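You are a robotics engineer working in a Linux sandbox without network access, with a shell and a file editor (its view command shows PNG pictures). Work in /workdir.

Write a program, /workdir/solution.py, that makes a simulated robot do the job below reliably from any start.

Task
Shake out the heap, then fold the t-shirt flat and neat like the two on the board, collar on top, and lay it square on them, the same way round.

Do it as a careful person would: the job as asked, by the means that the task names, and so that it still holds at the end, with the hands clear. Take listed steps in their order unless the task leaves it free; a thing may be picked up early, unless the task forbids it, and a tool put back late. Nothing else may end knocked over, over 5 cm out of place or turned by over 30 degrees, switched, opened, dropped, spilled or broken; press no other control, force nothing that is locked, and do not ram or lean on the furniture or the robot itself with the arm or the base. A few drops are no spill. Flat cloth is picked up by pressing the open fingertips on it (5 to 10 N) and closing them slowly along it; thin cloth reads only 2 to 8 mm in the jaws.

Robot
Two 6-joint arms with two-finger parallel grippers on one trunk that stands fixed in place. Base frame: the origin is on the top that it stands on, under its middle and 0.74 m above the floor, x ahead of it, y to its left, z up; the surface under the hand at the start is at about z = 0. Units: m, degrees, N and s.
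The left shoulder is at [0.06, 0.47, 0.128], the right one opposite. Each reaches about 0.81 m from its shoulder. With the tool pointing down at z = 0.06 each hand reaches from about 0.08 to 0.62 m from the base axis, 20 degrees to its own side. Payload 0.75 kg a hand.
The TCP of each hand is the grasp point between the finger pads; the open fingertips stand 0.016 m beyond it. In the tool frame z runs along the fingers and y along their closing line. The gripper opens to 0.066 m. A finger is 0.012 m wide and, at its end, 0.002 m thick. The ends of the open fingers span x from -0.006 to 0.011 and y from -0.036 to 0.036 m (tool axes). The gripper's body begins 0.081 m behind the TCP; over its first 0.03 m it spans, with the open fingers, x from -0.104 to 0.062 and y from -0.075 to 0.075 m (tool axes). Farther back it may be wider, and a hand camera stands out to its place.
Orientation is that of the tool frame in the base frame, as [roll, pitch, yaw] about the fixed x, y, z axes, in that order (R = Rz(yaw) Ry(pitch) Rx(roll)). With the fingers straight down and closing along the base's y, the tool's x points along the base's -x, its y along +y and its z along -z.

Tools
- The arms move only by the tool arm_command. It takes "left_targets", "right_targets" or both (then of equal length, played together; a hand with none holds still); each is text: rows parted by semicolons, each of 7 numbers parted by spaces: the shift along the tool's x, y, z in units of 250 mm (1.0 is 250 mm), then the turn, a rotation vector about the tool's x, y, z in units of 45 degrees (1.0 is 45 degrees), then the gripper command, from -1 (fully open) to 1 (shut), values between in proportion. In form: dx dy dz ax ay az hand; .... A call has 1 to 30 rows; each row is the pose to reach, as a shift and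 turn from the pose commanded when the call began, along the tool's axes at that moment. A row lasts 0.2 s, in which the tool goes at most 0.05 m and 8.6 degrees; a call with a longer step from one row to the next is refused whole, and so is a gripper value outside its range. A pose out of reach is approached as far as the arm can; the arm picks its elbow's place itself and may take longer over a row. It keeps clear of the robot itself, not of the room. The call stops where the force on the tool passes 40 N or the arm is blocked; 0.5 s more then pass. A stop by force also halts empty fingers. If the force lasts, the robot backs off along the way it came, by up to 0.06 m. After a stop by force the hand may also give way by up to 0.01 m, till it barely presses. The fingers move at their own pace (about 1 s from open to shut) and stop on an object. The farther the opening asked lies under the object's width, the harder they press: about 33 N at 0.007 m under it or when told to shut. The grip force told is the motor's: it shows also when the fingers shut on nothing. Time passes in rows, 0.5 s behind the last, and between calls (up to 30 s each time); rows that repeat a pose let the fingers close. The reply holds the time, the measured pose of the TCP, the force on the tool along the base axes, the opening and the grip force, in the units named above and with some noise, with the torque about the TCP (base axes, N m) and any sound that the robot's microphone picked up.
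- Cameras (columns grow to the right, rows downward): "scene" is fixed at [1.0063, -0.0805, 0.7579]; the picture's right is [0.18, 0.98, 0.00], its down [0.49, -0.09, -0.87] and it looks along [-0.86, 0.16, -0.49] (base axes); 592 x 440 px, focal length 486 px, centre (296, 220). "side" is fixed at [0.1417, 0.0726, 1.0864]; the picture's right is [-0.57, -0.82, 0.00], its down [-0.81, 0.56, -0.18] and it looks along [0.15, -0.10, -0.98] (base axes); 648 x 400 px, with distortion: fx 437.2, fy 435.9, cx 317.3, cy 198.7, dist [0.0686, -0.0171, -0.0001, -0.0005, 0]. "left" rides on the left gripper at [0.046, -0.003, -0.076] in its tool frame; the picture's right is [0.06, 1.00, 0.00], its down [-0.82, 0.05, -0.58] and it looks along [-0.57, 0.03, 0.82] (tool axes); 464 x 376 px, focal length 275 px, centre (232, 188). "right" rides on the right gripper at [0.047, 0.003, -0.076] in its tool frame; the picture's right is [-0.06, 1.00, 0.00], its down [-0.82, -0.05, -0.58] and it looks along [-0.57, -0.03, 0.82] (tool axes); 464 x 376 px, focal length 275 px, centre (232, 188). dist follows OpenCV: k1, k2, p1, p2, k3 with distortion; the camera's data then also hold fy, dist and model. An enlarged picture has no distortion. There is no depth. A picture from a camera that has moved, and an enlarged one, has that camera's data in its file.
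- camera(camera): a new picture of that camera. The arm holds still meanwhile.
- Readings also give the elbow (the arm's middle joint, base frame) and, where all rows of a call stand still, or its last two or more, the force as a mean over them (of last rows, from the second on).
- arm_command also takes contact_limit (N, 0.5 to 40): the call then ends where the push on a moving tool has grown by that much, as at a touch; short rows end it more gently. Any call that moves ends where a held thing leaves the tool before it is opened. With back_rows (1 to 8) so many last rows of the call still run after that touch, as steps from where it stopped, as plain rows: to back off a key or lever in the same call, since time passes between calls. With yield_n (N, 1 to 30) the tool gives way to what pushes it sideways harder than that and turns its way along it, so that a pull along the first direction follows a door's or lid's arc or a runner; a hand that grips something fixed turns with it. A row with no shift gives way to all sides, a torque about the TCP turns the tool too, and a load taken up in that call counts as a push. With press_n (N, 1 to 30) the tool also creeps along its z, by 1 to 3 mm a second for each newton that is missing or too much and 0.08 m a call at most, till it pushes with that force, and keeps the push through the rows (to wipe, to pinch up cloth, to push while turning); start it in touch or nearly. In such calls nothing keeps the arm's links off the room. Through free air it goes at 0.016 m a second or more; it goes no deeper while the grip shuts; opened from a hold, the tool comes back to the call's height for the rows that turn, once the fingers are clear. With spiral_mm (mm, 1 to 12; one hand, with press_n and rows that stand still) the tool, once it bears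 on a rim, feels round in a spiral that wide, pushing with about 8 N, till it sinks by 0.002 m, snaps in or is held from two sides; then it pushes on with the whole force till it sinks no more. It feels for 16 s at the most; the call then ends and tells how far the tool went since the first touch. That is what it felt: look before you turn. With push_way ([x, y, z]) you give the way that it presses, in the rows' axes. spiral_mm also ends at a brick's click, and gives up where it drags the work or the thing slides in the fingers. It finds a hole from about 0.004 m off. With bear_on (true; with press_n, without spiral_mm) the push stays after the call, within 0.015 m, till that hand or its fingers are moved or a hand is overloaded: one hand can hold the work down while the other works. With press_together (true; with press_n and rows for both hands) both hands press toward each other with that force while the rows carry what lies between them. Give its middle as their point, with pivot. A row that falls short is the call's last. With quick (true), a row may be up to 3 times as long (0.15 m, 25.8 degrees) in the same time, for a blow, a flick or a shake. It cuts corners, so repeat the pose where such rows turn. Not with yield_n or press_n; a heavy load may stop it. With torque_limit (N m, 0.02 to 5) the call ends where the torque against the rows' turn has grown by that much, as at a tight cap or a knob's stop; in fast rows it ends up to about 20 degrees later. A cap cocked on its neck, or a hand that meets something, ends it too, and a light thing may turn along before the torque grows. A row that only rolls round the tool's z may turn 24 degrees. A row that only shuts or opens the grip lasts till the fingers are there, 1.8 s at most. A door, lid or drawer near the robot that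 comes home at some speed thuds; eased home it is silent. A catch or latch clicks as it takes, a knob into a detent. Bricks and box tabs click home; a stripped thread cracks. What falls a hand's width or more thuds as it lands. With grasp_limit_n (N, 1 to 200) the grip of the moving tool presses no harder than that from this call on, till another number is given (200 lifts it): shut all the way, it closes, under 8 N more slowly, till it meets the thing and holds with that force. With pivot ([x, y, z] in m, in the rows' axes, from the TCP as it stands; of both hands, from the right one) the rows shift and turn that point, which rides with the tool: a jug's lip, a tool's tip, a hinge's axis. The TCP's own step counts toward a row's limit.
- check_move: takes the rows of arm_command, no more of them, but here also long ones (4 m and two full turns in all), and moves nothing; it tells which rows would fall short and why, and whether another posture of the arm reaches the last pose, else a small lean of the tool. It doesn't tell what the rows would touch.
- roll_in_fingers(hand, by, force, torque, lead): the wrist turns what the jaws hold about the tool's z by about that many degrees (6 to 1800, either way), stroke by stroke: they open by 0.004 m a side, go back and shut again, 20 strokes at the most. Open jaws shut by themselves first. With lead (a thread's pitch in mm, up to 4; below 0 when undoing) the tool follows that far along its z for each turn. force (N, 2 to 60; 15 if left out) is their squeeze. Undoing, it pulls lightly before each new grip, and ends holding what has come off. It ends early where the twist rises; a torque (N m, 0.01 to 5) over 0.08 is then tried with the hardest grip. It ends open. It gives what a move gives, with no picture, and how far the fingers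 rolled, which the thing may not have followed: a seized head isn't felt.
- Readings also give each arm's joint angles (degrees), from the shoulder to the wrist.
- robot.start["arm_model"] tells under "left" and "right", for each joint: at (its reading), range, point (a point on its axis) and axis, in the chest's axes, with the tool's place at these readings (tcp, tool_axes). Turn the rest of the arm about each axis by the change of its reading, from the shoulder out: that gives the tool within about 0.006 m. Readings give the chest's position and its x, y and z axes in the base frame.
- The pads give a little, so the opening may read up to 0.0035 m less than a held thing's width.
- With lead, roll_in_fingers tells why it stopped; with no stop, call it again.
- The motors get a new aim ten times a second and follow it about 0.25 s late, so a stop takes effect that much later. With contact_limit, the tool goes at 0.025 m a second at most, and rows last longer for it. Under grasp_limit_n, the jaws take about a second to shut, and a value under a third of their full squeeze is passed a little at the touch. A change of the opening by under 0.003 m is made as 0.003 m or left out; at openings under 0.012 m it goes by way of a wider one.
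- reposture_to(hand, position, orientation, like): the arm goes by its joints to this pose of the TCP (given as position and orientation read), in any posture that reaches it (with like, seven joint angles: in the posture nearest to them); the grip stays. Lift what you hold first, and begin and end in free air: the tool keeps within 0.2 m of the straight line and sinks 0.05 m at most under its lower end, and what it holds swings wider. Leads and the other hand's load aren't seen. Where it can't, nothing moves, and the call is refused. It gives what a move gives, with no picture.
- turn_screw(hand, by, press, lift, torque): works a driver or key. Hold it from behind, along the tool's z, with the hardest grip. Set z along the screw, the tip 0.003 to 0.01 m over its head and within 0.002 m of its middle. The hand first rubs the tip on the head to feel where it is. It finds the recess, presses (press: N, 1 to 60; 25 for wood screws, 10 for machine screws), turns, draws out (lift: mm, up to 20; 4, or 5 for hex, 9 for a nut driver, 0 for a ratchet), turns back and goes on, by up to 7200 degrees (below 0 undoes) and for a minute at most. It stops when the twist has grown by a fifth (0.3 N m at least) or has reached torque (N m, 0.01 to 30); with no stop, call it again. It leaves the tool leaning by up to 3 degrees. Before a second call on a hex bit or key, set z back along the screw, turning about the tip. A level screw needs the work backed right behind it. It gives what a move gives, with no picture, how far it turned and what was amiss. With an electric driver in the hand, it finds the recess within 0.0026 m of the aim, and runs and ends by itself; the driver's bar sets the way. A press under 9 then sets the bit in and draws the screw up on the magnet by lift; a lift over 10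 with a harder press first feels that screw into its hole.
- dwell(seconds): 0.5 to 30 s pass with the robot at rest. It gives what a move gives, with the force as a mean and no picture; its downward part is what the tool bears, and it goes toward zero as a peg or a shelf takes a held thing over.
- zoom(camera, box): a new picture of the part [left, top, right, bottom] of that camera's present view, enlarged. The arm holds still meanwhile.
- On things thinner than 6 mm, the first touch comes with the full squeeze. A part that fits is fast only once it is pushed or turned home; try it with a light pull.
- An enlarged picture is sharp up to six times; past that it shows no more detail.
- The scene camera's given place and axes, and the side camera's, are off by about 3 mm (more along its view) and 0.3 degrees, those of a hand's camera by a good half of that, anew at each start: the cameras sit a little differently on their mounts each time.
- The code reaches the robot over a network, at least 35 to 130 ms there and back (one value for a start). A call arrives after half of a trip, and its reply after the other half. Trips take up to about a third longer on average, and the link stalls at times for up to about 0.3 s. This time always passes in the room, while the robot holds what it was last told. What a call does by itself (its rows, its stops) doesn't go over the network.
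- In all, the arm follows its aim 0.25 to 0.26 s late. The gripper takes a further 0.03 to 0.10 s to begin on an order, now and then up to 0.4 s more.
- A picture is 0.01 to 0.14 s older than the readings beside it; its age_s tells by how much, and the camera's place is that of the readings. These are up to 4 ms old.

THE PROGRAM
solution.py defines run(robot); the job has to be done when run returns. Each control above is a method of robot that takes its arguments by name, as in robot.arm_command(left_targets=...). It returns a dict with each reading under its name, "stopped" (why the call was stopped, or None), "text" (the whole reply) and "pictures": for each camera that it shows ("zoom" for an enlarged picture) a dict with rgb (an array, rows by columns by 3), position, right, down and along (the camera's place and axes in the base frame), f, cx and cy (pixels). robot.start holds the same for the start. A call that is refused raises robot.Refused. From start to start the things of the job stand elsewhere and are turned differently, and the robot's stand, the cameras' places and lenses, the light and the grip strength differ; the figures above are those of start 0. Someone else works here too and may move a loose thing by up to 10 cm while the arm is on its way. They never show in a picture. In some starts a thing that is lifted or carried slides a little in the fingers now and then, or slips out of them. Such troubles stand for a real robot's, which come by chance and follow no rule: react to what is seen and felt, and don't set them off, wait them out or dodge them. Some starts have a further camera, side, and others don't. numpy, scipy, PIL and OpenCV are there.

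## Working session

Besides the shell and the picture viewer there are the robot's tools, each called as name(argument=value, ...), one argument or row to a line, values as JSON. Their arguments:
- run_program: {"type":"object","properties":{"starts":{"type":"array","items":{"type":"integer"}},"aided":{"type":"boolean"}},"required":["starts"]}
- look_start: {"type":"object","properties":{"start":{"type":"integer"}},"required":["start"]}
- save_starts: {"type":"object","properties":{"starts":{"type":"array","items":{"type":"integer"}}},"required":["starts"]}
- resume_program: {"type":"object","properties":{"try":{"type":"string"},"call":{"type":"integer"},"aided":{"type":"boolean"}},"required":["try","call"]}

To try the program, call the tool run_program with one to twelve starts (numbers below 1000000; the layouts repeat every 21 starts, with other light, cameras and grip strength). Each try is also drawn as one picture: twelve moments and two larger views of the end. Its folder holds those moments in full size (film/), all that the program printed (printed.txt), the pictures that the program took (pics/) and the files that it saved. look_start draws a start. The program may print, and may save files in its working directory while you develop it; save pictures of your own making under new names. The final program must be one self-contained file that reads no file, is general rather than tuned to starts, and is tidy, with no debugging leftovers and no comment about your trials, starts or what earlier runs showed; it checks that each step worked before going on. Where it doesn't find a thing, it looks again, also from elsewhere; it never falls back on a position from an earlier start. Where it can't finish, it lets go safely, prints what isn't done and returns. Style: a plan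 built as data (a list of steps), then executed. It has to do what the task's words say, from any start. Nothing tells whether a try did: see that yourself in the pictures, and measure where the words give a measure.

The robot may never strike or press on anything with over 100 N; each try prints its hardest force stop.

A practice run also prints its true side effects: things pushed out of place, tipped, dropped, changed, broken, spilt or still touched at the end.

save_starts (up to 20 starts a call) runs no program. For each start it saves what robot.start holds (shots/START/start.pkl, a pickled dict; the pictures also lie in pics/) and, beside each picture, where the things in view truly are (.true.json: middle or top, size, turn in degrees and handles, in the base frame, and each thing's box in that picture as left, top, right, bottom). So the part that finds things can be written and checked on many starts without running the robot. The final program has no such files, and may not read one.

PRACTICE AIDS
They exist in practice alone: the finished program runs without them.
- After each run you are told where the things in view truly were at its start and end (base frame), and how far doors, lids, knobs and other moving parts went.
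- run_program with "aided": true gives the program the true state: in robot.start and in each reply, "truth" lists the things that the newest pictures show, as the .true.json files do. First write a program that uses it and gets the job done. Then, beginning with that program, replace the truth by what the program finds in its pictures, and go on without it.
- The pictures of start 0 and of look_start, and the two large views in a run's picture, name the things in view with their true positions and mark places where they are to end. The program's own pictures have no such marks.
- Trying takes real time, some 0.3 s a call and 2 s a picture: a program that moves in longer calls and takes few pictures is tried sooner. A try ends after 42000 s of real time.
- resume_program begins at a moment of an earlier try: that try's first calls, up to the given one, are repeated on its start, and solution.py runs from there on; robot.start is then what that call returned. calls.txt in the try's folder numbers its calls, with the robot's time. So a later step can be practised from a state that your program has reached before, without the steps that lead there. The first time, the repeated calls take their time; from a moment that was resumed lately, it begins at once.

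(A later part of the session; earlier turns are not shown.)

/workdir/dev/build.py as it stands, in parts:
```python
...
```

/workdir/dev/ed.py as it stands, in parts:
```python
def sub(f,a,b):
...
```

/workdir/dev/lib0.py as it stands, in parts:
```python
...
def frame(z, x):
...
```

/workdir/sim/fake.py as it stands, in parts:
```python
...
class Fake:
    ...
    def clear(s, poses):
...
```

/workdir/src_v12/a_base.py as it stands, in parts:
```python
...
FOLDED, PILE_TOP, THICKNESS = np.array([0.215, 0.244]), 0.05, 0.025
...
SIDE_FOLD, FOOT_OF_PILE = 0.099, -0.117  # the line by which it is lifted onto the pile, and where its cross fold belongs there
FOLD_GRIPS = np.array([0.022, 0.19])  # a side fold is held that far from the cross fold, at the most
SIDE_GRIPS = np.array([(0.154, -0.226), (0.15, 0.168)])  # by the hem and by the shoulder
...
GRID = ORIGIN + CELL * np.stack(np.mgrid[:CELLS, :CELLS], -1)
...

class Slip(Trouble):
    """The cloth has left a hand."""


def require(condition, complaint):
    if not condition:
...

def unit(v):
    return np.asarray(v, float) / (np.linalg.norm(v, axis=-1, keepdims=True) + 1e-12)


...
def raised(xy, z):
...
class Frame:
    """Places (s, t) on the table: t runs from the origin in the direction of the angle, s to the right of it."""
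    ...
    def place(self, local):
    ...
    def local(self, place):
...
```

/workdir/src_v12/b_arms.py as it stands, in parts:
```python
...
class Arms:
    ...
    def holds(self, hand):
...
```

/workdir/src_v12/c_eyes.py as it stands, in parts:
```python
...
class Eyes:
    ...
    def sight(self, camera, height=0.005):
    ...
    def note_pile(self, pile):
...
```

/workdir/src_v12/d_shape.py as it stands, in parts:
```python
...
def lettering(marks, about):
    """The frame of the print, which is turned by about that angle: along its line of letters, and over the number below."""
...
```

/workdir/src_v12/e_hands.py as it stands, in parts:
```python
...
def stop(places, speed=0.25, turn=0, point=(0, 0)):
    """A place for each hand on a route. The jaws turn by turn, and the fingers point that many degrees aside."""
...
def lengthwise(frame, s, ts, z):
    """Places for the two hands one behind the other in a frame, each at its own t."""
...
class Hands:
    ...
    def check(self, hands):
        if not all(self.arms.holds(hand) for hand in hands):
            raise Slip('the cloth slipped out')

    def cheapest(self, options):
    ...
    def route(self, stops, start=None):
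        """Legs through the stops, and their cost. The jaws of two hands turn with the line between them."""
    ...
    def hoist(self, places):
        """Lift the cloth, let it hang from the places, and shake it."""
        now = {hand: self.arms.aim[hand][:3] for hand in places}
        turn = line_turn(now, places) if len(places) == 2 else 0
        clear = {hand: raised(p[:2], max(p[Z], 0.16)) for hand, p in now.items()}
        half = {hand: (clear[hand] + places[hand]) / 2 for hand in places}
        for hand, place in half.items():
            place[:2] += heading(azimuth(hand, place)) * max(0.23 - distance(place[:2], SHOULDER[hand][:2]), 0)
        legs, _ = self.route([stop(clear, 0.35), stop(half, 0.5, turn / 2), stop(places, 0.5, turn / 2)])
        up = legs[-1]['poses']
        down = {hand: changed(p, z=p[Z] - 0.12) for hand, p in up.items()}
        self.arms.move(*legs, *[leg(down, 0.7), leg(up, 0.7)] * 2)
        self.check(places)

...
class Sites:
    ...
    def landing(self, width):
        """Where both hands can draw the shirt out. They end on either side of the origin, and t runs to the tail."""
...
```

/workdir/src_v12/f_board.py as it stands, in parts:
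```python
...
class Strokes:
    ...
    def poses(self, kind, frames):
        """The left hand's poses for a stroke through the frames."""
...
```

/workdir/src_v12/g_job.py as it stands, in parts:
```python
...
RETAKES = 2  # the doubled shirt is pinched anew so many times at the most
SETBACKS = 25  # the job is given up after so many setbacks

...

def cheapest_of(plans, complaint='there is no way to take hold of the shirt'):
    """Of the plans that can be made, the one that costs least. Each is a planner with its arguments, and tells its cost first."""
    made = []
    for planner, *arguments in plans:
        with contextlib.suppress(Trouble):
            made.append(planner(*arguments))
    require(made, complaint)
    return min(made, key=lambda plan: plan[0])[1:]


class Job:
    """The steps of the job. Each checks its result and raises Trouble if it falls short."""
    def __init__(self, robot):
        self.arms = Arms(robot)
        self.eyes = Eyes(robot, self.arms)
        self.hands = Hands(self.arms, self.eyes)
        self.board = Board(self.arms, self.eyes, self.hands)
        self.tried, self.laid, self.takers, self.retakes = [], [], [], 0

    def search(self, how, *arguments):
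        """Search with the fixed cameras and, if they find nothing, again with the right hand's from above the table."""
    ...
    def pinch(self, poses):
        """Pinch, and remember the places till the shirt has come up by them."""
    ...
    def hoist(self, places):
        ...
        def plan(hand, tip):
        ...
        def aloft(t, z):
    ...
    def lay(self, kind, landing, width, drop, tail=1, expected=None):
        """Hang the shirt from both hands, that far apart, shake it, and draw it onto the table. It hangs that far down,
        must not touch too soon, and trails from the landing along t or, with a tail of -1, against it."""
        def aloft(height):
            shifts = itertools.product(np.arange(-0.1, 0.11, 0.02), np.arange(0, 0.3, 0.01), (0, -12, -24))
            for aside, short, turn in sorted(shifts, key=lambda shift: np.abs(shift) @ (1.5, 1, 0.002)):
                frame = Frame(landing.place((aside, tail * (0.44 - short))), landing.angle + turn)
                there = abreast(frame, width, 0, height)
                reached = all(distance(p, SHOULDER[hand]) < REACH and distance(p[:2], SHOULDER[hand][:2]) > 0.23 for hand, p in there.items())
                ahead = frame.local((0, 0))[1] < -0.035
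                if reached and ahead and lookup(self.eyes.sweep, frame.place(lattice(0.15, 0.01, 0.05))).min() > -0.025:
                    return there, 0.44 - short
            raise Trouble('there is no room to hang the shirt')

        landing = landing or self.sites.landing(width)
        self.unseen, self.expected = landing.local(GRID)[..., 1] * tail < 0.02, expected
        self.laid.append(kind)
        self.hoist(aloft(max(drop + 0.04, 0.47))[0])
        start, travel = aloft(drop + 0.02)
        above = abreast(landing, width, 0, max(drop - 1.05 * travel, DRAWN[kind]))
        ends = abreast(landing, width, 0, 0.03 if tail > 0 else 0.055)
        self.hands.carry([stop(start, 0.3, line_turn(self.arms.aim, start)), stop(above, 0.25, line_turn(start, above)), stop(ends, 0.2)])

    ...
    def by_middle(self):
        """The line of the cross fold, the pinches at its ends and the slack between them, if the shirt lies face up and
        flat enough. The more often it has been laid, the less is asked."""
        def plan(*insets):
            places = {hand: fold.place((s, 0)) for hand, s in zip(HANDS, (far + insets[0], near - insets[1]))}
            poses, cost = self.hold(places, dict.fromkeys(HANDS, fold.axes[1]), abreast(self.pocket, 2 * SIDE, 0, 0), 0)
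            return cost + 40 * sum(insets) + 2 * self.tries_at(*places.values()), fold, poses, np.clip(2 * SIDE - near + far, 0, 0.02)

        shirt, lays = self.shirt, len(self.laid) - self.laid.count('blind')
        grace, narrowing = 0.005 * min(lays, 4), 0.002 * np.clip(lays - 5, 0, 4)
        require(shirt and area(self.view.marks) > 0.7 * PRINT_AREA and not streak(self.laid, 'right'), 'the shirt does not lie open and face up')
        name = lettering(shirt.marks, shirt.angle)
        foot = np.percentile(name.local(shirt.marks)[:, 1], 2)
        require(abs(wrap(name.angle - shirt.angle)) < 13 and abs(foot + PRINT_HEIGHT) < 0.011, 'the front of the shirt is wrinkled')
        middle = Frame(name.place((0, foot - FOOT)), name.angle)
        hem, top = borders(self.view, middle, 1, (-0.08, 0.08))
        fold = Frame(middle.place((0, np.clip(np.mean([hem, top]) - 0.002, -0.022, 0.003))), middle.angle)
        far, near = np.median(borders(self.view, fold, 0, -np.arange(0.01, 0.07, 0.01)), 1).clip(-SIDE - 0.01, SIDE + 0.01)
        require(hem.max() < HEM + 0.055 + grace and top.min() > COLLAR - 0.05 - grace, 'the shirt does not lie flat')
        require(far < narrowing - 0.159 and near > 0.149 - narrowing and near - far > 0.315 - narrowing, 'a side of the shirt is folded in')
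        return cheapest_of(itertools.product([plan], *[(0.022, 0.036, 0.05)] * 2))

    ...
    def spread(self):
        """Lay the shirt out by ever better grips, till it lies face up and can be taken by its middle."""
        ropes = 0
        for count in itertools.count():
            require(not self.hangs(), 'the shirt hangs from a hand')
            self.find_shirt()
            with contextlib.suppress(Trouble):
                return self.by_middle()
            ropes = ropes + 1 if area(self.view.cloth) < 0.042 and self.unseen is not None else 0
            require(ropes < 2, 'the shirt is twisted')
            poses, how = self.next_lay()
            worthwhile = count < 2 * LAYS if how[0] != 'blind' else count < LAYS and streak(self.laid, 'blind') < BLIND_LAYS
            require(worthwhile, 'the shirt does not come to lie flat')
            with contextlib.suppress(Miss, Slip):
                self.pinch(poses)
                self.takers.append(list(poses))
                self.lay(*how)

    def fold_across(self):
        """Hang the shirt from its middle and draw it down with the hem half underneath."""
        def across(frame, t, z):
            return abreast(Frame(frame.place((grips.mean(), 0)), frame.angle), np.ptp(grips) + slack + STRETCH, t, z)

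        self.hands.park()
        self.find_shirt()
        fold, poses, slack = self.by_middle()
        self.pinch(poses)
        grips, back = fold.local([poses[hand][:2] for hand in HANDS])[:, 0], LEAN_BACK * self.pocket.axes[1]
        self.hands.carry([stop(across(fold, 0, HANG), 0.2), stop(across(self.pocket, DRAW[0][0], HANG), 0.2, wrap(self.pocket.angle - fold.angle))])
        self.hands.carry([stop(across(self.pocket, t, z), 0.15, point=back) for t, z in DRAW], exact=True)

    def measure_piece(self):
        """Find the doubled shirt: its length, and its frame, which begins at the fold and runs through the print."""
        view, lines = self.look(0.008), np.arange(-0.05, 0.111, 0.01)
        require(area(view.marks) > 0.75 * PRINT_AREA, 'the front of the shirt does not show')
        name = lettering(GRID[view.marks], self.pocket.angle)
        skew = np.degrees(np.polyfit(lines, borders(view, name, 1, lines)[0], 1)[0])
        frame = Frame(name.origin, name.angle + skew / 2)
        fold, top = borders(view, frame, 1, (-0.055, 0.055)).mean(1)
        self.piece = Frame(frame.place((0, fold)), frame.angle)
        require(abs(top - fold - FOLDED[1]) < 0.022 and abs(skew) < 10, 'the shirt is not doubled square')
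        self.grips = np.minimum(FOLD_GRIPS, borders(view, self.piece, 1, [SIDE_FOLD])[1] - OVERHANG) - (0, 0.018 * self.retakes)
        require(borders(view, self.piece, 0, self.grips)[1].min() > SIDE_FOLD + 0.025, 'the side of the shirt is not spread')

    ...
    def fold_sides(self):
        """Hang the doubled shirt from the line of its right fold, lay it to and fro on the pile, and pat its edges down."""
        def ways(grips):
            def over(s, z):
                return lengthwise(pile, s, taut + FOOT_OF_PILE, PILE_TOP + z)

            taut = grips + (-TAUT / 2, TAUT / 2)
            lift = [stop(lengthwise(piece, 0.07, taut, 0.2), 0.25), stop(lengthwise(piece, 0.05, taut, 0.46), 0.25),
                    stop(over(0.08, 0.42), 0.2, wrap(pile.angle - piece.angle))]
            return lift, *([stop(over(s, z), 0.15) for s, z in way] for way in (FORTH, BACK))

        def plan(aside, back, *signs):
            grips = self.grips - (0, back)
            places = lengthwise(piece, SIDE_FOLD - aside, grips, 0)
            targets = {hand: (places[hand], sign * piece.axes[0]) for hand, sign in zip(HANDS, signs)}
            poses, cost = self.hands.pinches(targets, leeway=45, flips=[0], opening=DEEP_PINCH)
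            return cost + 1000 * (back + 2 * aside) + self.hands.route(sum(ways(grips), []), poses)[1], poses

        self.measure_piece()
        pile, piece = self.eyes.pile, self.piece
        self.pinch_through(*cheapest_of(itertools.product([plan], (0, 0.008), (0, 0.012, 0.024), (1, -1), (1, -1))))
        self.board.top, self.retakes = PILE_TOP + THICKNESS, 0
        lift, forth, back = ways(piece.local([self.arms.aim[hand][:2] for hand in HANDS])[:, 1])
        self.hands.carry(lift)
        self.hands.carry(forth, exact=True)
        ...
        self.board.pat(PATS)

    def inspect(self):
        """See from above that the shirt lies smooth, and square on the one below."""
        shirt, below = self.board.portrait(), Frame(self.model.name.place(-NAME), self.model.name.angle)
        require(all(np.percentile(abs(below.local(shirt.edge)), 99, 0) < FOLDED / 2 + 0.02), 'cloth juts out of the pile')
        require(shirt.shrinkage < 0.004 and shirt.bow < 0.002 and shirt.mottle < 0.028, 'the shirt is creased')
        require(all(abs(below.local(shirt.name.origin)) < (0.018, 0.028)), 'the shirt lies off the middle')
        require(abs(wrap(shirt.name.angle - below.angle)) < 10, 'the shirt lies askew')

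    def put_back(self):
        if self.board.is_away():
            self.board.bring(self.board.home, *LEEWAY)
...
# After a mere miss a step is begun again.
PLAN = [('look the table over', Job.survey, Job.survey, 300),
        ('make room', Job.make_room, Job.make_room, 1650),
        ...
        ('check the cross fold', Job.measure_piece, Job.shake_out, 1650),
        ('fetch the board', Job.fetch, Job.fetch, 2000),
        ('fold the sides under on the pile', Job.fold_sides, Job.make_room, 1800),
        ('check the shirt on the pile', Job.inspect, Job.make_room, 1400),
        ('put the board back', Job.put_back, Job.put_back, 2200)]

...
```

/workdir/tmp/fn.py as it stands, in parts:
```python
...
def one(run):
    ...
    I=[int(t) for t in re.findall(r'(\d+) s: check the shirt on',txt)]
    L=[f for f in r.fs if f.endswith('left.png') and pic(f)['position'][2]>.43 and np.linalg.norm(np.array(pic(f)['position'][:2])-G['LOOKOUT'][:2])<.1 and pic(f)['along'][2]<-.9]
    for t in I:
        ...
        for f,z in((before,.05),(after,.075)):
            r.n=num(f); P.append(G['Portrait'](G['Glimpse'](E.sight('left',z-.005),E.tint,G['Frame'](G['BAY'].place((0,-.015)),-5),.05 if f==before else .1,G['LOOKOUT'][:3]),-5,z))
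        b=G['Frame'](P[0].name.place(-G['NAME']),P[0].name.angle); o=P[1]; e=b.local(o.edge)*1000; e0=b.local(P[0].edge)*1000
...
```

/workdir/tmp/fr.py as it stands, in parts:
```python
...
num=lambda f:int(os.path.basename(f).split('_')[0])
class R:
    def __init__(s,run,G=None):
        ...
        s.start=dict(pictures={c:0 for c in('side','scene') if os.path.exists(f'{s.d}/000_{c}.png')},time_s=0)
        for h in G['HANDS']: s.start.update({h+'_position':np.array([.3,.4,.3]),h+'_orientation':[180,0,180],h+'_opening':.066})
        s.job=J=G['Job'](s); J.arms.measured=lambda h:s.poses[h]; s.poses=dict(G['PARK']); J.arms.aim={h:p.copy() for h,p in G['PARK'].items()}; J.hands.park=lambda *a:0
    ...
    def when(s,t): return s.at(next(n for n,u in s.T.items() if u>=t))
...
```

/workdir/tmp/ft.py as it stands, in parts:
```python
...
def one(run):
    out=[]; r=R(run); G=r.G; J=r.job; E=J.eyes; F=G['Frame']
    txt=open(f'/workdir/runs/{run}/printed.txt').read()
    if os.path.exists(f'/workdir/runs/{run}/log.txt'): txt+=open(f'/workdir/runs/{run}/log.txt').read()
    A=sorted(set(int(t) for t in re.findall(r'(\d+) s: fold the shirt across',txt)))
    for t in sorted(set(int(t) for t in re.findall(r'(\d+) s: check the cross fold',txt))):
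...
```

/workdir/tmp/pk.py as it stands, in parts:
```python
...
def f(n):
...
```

```bash
cd /workdir; grep -n "Slip\|cheapest_of\|self.check\|\.check(" src/*.py dev/shim.py tmp/reh.py | cut -c1-150; cat > tmp/e22.py <<'EOF'
from ed import *
# cheapest_of moves to the base, for the hands to use as well
old='''def cheapest_of(plans, complaint='there is no way to take hold of the shirt'):
    """Of the plans that can be made, the one that costs least. Each is a planner with its arguments, and tells its cost first."""
    made = []
    for planner, *arguments in plans:
        with contextlib.suppress(Trouble):
            made.append(planner(*arguments))
    require(made, complaint)
    return min(made, key=lambda plan: plan[0])[1:]


'''
sub(G,old,'')
sub(A,'def unit(v):',old+'def unit(v):')
sub(A,'''class Slip(Trouble):
    """The cloth has left a hand."""


''','')
sub(E,'''        if not all(self.arms.holds(hand) for hand in hands):
            raise Slip('the cloth slipped out')
''','''        require(all(self.arms.holds(hand) for hand in hands), 'the cloth slipped out')
''')
sub(E,'''        """Lift the cloth, let it hang from the places, and shake it."""
        now =''','''        """Lift the cloth, straight up if there is room, let it hang from the places, and shake it."""
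        def way_up(slant):
            first = {hand: raised((p + slant * (half[hand] - p))[:2], p[Z]) for hand, p in clear.items()}
            return slant, self.route([stop(first, 0.35), stop(half, 0.5, turn / 2), stop(places, 0.5, turn / 2)])[0]

        now =''')
sub(E,'''        legs, _ = self.route([stop(clear, 0.35), stop(half, 0.5, turn / 2), stop(places, 0.5, turn / 2)])
''','''        legs, = cheapest_of([(way_up, 0), (way_up, 0.25)], 'there is no room to lift the shirt')
''')
sub(G,'''        self.unseen, self.expected = landing.local(GRID)[..., 1] * tail < 0.02, expected
        self.laid.append(kind)
        self.hoist(aloft(max(drop + 0.04, 0.47))[0])
''','''        self.hoist(aloft(max(drop + 0.04, 0.47))[0])
        self.unseen, self.expected = landing.local(GRID)[..., 1] * tail < 0.02, expected
        self.laid.append(kind)
''')
sub(G,'with contextlib.suppress(Miss, Slip):','with contextlib.suppress(Trouble):')
# allowances for a repeat
sub(G,'''SETBACKS = 25''','''HEED, MISS = 0.7, 0.016  # a repeat allows for that share of how far a fold came to lie off its aim, which is that far at the most
SETBACKS = 25''')
sub(G,'''        self.tried, self.laid, self.takers, self.retakes = [], [], [], 0
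''','''        self.tried, self.laid, self.takers, self.retakes = [], [], [], 0
        self.fold_drift, self.lay_drift = 0, np.zeros(2)
''')
sub(G,'''np.clip(np.mean([hem, top]) - 0.002, -0.022, 0.003))), middle.angle)''','''np.clip(np.mean([hem, top]) - 0.002, -0.022, 0.003) + self.fold_drift)), middle.angle)''')
sub(G,'''        fold, poses, slack = self.by_middle()
        self.pinch(poses)
''','''        fold, poses, slack = self.by_middle()
        self.name_aim = fold.local(lettering(self.shirt.marks, self.shirt.angle).origin)[1]
        self.pinch(poses)
''')
sub(G,'''        self.piece = Frame(frame.place((0, fold)), frame.angle)
''','''        self.piece, self.name_height = Frame(frame.place((0, fold)), frame.angle), -fold
        self.fold_drift = HEED * np.clip(self.name_height - self.name_aim, -MISS, MISS)
''')
sub(G,'''                return lengthwise(pile, s, taut + FOOT_OF_PILE, PILE_TOP + z)
''','''                return lengthwise(pile, self.foot[0] + s, self.foot[1] + taut, PILE_TOP + z)
''')
sub(G,'''        pile, piece = self.eyes.pile, self.piece
''','''        pile, piece = self.eyes.pile, self.piece
        self.foot = (0, FOOT_OF_PILE - max(self.name_height - NAME_HEIGHT, 0) / 2) - self.lay_drift
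''')
sub(A,'''FOLD_GRIPS =''','''NAME_HEIGHT = 0.14  # with its letters farther from the cross fold, the shirt is too long for the pile and overhangs at both ends
FOLD_GRIPS =''')
sub(G,'''        require(all(np.percentile(abs(below.local(shirt.edge)), 99, 0) < FOLDED / 2 + 0.02), 'cloth juts out of the pile')
        require(shirt.shrinkage < 0.004 and shirt.bow < 0.002 and shirt.mottle < 0.028, 'the shirt is creased')
        require(all(abs(below.local(shirt.name.origin)) < (0.018, 0.028)), 'the shirt lies off the middle')
''','''        require(shirt.shrinkage < 0.004 and shirt.bow < 0.002 and shirt.mottle < 0.028, 'the shirt is creased')
        name = below.local(shirt.name.origin)
        self.lay_drift = HEED * np.clip(name - self.foot - (0, self.name_height), -MISS, MISS)
        require(all(np.percentile(abs(below.local(shirt.edge)), 99, 0) < FOLDED / 2 + 0.02), 'cloth juts out of the pile')
        require(all(abs(name - (0, 0.008)) < (0.018, 0.028)), 'the shirt lies off the middle')
''')
s=open(G).read(); i=s.index('PLAN = [')
s=s[:i]+s[i:].replace('1650)','1850)').replace('1750)','1950)').replace('Job.fetch, 2000)','Job.fetch, 2200)').replace('1800)','2000)').replace('Job.put_back, 2200)','Job.put_back, 2400)')
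open(G,'w').write(s)
EOF
PYTHONPATH=dev python tmp/e22.py; diff -r src_v12 src | grep -c '^[<>]'; sed -n '/^PLAN/,/^$/p' src/g_job.py; python dev/build.py final; python tmp/unused.py; cd tmp; python fp.py 2>&1 | grep -v "^  side" | cut -c1-30,150-330 | head -16
```

```text
src/a_base.py:55:class Slip(Trouble):
src/e_hands.py:44:            raise Slip('the cloth slipped out')
src/e_hands.py:122:        self.check(stops[0]['places'])
src/e_hands.py:136:        self.check(places)
src/g_job.py:20:def cheapest_of(plans, complaint='there is no way to take hold of the shirt'):
src/g_job.py:83:        self.pinch(*cheapest_of(itertools.product([plan], HANDS, corners)))
src/g_job.py:107:            self.pinch(cheapest_of(self.corner_plans([holder]))[0])
src/g_job.py:205:        return cheapest_of(itertools.product([plan], *[(0.022, 0.036, 0.05)] * 2))
src/g_job.py:221:        return cheapest_of(sides + self.corner_plans(self.hands.holding()))
src/g_job.py:236:            with contextlib.suppress(Miss, Slip):
src/g_job.py:310:        self.pinch_through(*cheapest_of(itertools.product([plan], (0, 0.008), (0, 0.012, 0.024), (1, -1), (1, -1))))
dev/shim.py:83:    co = G['cheapest_of']
dev/shim.py:92:    G['cheapest_of'] = co2
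57
PLAN = [('look the table over', Job.survey, Job.survey, 300),
        ('make room', Job.make_room, Job.make_room, 1650),
        ('shake out the heap', Job.shake_out, Job.shake_out, 1650),
        ('spread the shirt', Job.spread, Job.shake_out, 1650),
        ('fold the shirt across', Job.fold_across, Job.spread, 1750),
        ('check the cross fold', Job.measure_piece, Job.shake_out, 1650),
        ('fetch the board', Job.fetch, Job.fetch, 2000),
        ('fold the sides under on the pile', Job.fold_sides, Job.make_room, 1800),
        ('check the shirt on the pile', Job.inspect, Job.make_room, 1400),
        ('put the board back', Job.put_back, Job.put_back, 2200)]

1596 lines
longest 168 False
031_start334 1462.5 open True
 middle: a side of the shirt i
  -2.89 hem 0.297 {'left': arrnp.float64(0.002), np.float64(0.161)), (np.float64(0.018), np.float64(0.145))]
  -2.59 hem 0.257 {'left': arrnp.float64(0.003), np.float64(0.144)), (np.float64(0.015), np.float64(0.123))]
  -1.86 right 0.378 {'left': a[(np.float64(0.02), np.float64(0.152)), (np.float64(0.02), np.float64(0.164))]
  -1.64 right 0.388 {'left': a[(np.float64(0.022), np.float64(0.161)), (np.float64(0.021), np.float64(0.175))]
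  -1.42 right 0.398 {'left': a[(np.float64(0.019), np.float64(0.18)), (np.float64(0.017), np.float64(0.19))]
  -1.02 blind 0.43 {'left': ar(np.float64(0.013), np.float64(0.269)), (np.float64(0.006), np.float64(0.233))]
031_start325 245 open True
 middle: the shirt does not li
  -2.85 hem 0.297 {'left': arrnp.float64(0.017), np.float64(0.155)), (np.float64(0.02), np.float64(0.142))]
  -2.56 hem 0.257 {'left': arrnp.float64(0.009), np.float64(0.139)), (np.float64(0.017), np.float64(0.109))]
  -2.33 left 0.378 {'left': arloat64(0.01), np.float64(0.152)), (np.float64(0.013), np.float64(0.173))]
  -2.25 hem 0.217 {'left': arroat64(0.01), np.float64(0.124)), (np.float64(0.006), np.float64(0.125))]
  -2.11 left 0.388 {'left': ar4(0.024), np.float64(0.113)), (np.float64(0.012), np.float64(0.179))]
  -1.94 left 0.398 {'left': ar4(0.012), np.float64(0.159)), (np.float64(0.006), np.float64(0.181))]Traceback (most recent call last):
  File "/workdir/tmp/e22.py", line 79, in <module>
    s=open(G).read(); i=s.index('PLAN = [')
      ~~~~^^^
FileNotFoundError: [Errno 2] No such file or directory: 'g_job.py'
```

```bash
cd /workdir; cat > tmp/e23.py <<'EOF'
from ed import *
p='src/g_job.py'; s=open(p).read(); i=s.index('PLAN = [')
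s=s[:i]+s[i:].replace('1650)','1850)').replace('1750)','1950)').replace('Job.fetch, 2000)','Job.fetch, 2200)').replace('1800)','2000)').replace('Job.put_back, 2200)','Job.put_back, 2400)')
open(p,'w').write(s)
sub(G,'"""See from above that the shirt lies smooth, and square on the one below."""','"""See from above that the shirt lies smooth, and square on the one below. Note how far it is off its aim."""')
sub(G,"HEED, MISS = 0.7, 0.016  # a repeat allows for that share of how far a fold came to lie off its aim, which is that far at the most","HEED, ASTRAY = 0.7, 0.016  # a fold comes to lie off its aim by that much at the most, and a repeat allows for that share of it")
s=open(p).read().replace('-MISS, MISS','-ASTRAY, ASTRAY'); open(p,'w').write(s)
EOF
PYTHONPATH=dev python tmp/e23.py; diff -r src_v12 src | grep '^[>]' | cut -c1-190; python dev/build.py dev CAP=75; MODE="lays cloth board" timeout 560 python tmp/reh.py 2>&1 | cut -c1-260 > tmp/reh.out; grep -c . tmp/reh.out; grep -n "FAIL\|Error\|Traceback" tmp/reh.out | head
```

```text
> NAME_HEIGHT = 0.14  # with its letters farther from the cross fold, the shirt is too long for the pile and overhangs at both ends
> 
> 
> def cheapest_of(plans, complaint='there is no way to take hold of the shirt'):
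>     """Of the plans that can be made, the one that costs least. Each is a planner with its arguments, and tells its cost first."""
>     made = []
>     for planner, *arguments in plans:
>         with contextlib.suppress(Trouble):
>             made.append(planner(*arguments))
>     require(made, complaint)
>     return min(made, key=lambda plan: plan[0])[1:]
>         require(all(self.arms.holds(hand) for hand in hands), 'the cloth slipped out')
>         """Lift the cloth, straight up if there is room, let it hang from the places, and shake it."""
>         def way_up(slant):
>             first = {hand: raised((p + slant * (half[hand] - p))[:2], p[Z]) for hand, p in clear.items()}
>             return slant, self.route([stop(first, 0.35), stop(half, 0.5, turn / 2), stop(places, 0.5, turn / 2)])[0]
> 
>         legs, = cheapest_of([(way_up, 0), (way_up, 0.25)], 'there is no room to lift the shirt')
> HEED, ASTRAY = 0.7, 0.016  # a fold comes to lie off its aim by that much at the most, and a repeat allows for that share of it
>         self.fold_drift, self.lay_drift = 0, np.zeros(2)
>         self.hoist(aloft(max(drop + 0.04, 0.47))[0])
>         fold = Frame(middle.place((0, np.clip(np.mean([hem, top]) - 0.002, -0.022, 0.003) + self.fold_drift)), middle.angle)
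>             with contextlib.suppress(Trouble):
>         self.name_aim = fold.local(lettering(self.shirt.marks, self.shirt.angle).origin)[1]
>         self.piece, self.name_height = Frame(frame.place((0, fold)), frame.angle), -fold
>         self.fold_drift = HEED * np.clip(self.name_height - self.name_aim, -ASTRAY, ASTRAY)
>                 return lengthwise(pile, self.foot[0] + s, self.foot[1] + taut, PILE_TOP + z)
>         self.foot = (0, FOOT_OF_PILE - max(self.name_height - NAME_HEIGHT, 0) / 2) - self.lay_drift
>         """See from above that the shirt lies smooth, and square on the one below. Note how far it is off its aim."""
>         name = below.local(shirt.name.origin)
>         self.lay_drift = HEED * np.clip(name - self.foot - (0, self.name_height), -ASTRAY, ASTRAY)
>         require(all(np.percentile(abs(below.local(shirt.edge)), 99, 0) < FOLDED / 2 + 0.02), 'cloth juts out of the pile')
>         require(all(abs(name - (0, 0.008)) < (0.018, 0.028)), 'the shirt lies off the middle')
>         ('make room', Job.make_room, Job.make_room, 1850),
>         ('shake out the heap', Job.shake_out, Job.shake_out, 1850),
>         ('spread the shirt', Job.spread, Job.shake_out, 1850),
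>         ('fold the shirt across', Job.fold_across, Job.spread, 1950),
>         ('check the cross fold', Job.measure_piece, Job.shake_out, 1850),
>         ('fetch the board', Job.fetch, Job.fetch, 2200),
>         ('fold the sides under on the pile', Job.fold_sides, Job.make_room, 2000),
>         ('put the board back', Job.put_back, Job.put_back, 2400)]
1747 lines
31
1:multiprocessing.pool.RemoteTraceback: 
3:Traceback (most recent call last):
19:AttributeError: 'Job' object has no attribute 'name_height'
24:Traceback (most recent call last):
33:AttributeError: 'Job' object has no attribute 'name_height'
```

```bash
cd /workdir; grep -n "measure_piece\|by_middle\|fold_across" tmp/reh.py | cut -c1-260
```

```text
56:        job.laid=['hem']; job.view=type('V',(),{'marks':np.ones(700)}); job.shirt=Sh(f); job.find_shirt=lambda:0; job.fold_across()
69:    job.grips=np.array([.022,float(os.environ.get('GRIP',.19))]); job.measure_piece=lambda:0; job.piece=job.pocket
```

```bash
cd /workdir; sed -i 's/job.measure_piece=lambda:0; job.piece=job.pocket/job.measure_piece=lambda:0; job.piece=job.pocket; job.name_height=float(os.environ.get("NH",.133)); job.lay_drift=np.array(eval(os.environ.get("LD","(0,0)")),float)/' tmp/reh.py; MODE="lays cloth board" timeout 280 python tmp/reh.py 2>&1 > tmp/reh.out; grep -c . tmp/reh.out; grep -n "FAIL\|Error\|Traceback" tmp/reh.out | head; for ld in "(.011,.011)" "(-.011,-.011)"; do NH=.155 LD=$ld MODE="board" timeout 140 python tmp/reh.py 2>&1 | grep -o "Z [^|]*" | cut -c1-22 | tr '\n' ';'; echo; done
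```

```text
21
```

```bash
cd /workdir; python dev/build.py final; cd tmp; cat > fu.py <<'EOF'
"""replay fold_across -> measure_piece -> fold_sides -> inspect on recorded pictures, with the arms faked"""
from fr import *
import re
np.set_printoptions(precision=3,suppress=True)
for run in sys.argv[1:]:
    r=R(run); G=r.G; J=r.job; E=J.eyes; txt=open(f'/workdir/runs/{run}/printed.txt').read()
    tm=lambda s:[int(t) for t in re.findall(r'(\d+) s: '+s,txt)]
    def move(*legs,**k):
        for l in legs: J.arms.aim.update({h:p.copy() for h,p in l['poses'].items()})
    J.arms.move=move; J.hands.check=lambda h:0; J.arms.holds=lambda h:False
    J.hands.pinch=lambda poses,view:J.arms.aim.update({h:G['changed'](p,opening=0) for h,p in poses.items()})
    J.pinch_through=J.pinch; J.hands.carry=lambda stops,exact=False:move(*J.hands.route(stops)[0])
    L=[f for f in r.fs if f.endswith('left.png') and pic(f)['position'][2]>.43 and np.linalg.norm(np.array(pic(f)['position'][:2])-G['LOOKOUT'][:2])<.1 and pic(f)['along'][2]<-.9]
    for t in tm('check the shirt on'):
        a=max(u for u in tm('fold the shirt across') if u<t); c=max(u for u in tm('check the cross') if u<t)
        E.pile=None; J.laid=['hem','left']*3; J.unseen=np.zeros_like(E.top); J.expected=None; J.fold_drift=0; J.lay_drift=np.zeros(2)
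        J.arms.aim={h:p.copy() for h,p in G['PARK'].items()}; J.board.top=G['PILE_TOP']
        try:
            r.when(a-.5); J.fold_across(); r.when(c-.5); J.measure_piece()
            E.note_pile(G['BAY']); mp=J.measure_piece; J.measure_piece=lambda:0; J.fold_sides(); J.measure_piece=mp
        except G['Trouble'] as e: print(run,t,'trouble',e); continue
        after=next(f for f in L if r.T[num(f)]>=t-.5); P=[]
        for f,z,m in((L[L.index(after)-1],.05,.05),(after,.075,.1)):
            r.n=num(f); P.append(G['Portrait'](G['Glimpse'](E.sight('left',z-.005),E.tint,G['Frame'](G['BAY'].place((0,-.015)),-5),m,G['LOOKOUT'][:3]),-5,z))
        J.model=P[0]; J.board.portrait=lambda:P[1]
        try: J.inspect(); res='ok'
        except G['Trouble'] as e: res=str(e)
        print(run,t,f'aim {J.name_aim:.3f} got {J.name_height:.3f} fold_drift {J.fold_drift:.3f} foot',J.foot,'lay_drift',J.lay_drift,res)
EOF
python fu.py 031_start334 031_start316 031_start319 031_start336 029_start174 2>&1 | tail
```

```text
1596 lines
031_start334 368 aim 0.141 got 0.153 fold_drift 0.009 foot [ 0.    -0.123] lay_drift [0.008 0.01 ] the shirt lies off the middle
031_start334 834 trouble there is no way to take hold of the shirt
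031_start334 1259 aim 0.118 got 0.123 fold_drift 0.004 foot [ 0.    -0.117] lay_drift [0. 0.] the shirt is creased
031_start316 470 trouble a side of the shirt is folded in
031_start316 835 aim 0.138 got 0.138 fold_drift 0.000 foot [ 0.    -0.117] lay_drift [-0.001 -0.002] ok
031_start319 263 aim 0.118 got 0.126 fold_drift 0.006 foot [ 0.    -0.117] lay_drift [0.003 0.01 ] ok
031_start336 205 aim 0.133 got 0.139 fold_drift 0.005 foot [ 0.    -0.117] lay_drift [-0.003  0.   ] ok
029_start174 202 aim 0.125 got 0.141 fold_drift 0.011 foot [ 0.    -0.117] lay_drift [-0.001 -0.011] ok
```

```bash
cd /workdir/tmp; sed -i "s/except G\['Trouble'\] as e: print(run,t,'trouble',e); continue/except G['Trouble'] as e: import traceback; print(run,t,'trouble',e,[f.name for f in traceback.extract_tb(e.__traceback__)]); continue/" fu.py; python fu.py 031_start334 | sed -n 2p; cd ..; sed -n 60,80p tmp/reh.py | cut -c1-220
```

```text
031_start334 834 trouble there is no way to take hold of the shirt ['<module>', 'fold_across', 'by_middle', 'cheapest_of', 'require']
        try: poses,_=job.hands.pinches({h:(P,G['heading'](rg.uniform(0,360)))})
        except Trouble: return
        job.hands.pinch(poses,None); job.take_aside() if down else job.trail(h)
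    if 'trail' in MODE:
        out.append(' '.join(f"{np.linalg.norm(np.r_[S.lane(h).place((0,t)),z]-G['SHOULDER'][h]):.3f}" for h in HANDS for t,z in((.38,.61),(.48,.51))))
        for h in HANDS*3: stage(h[0],lambda:trail(h))
        for h in HANDS: stage('d'+h[0],lambda:trail(h,True))
    if 'lays' in MODE:
        stage('b43',lambda:blindlay(.43)); stage('b35',lambda:blindlay(.35)); stage('H',hemlay); stage('Hup',lambda:side(hem,True)); stage('Hdn',lambda:side(hem,False)); stage('Bup',lambda:side(f,True)); stage('Bdn',lamb
    job.grips=np.array([.022,float(os.environ.get('GRIP',.19))]); job.measure_piece=lambda:0; job.piece=job.pocket; job.name_height=float(os.environ.get("NH",.133)); job.lay_drift=np.array(eval(os.environ.get("LD","(0,0)
    if 'cloth' in MODE: stage('X',lambda:mid(f))
    job.view=type('V',(),{'cloth':G['painted'](job.pocket.place([(-.168,0),(.168,0),(.168,.08),(.212,.055),(.265,.155),(.05,.24),(-.265,.155)]))})
    if 'board' in MODE: stage('fetch',job.fetch)
    else: B.home=Frame((x,y),a); job.eyes.note_pile(Frame(G['BAY'].origin+rg.uniform(-.014,.014,2)*NOISE,G['BAY'].angle+rg.uniform(-8,8)*NOISE))
    if 'cloth' in MODE: stage('Z',lambda:(job.fold_sides(),A.move(*job.hands.release(['left']),G['leg']({'left':G['LOOKOUT']},.5,swing=True)),out.append(str((A.aim['left']-G['LOOKOUT']).round()[3:6]))))
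    if 'board' in MODE: B.top=.075; stage('back',job.put_back); out.append(f'{(job.eyes.pile.origin-B.home.origin).round(3)} {job.eyes.pile.angle-B.home.angle:.0f}')
    return f'{n} '+' | '.join(out)
if __name__=='__main__':
    from multiprocessing import Pool
    with Pool(2) as p: print('\n'.join(p.map(one,[int(a) for a in sys.argv[1:]] or range(21),1)))
```

```bash
cd /workdir; python dev/build.py dev CAP=75 >/dev/null; for ld in "(0,0)" "(.011,.011)" "(-.011,-.011)" "(-.011,.011)"; do NH=.155 LD=$ld MODE="cloth" timeout 140 python tmp/reh.py 2>&1 | grep -o "Z [^|]*" | cut -c3-14 | tr '\n' ';'; echo; done; python dev/build.py final; python tmp/unused.py; rm -rf src_v13; cp -r src src_v13; cp solution.py hist/final_v13.py
```

```text
1;-2r:[park, m;11;1;1;-0l:[pat, mo;-1l:[pat, mo;0;9;1;6;1;-2r:[pinch, ;0;2;0;-1l:[pat, mo;3;0;6;2;
1;-0l:[pat, mo;11;1;3;-0l:[pat, mo;-1l:[pat, mo;1;-0r:[park, m;1;6;1;-2r:[pinch, ;0;4;2;-1l:[pat, mo;3;0;6;-2r:[park, m;
1;-0l:[pat, mo;11;1;1;-1r:[park, m;-1l:[pat, mo;-1r:[park, m;9;1;6;-0r:[park, m;-2r:[pinch, ;-2r:[park, m;-0r:[park, m;-1r:[park, m;-1l:[pat, mo;3;0;6;2;
1;-0l:[pat, mo;11;1;-2r:[park, m;-0l:[pat, mo;-1l:[pat, mo;4;8;-2l:[pat, mo;6;1;-2r:[pinch, ;-2r:[park, m;-1r:[park, m;5;-1l:[pat, mo;3;-2r:[park, m;6;2;
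1596 lines
longest 168 False
```

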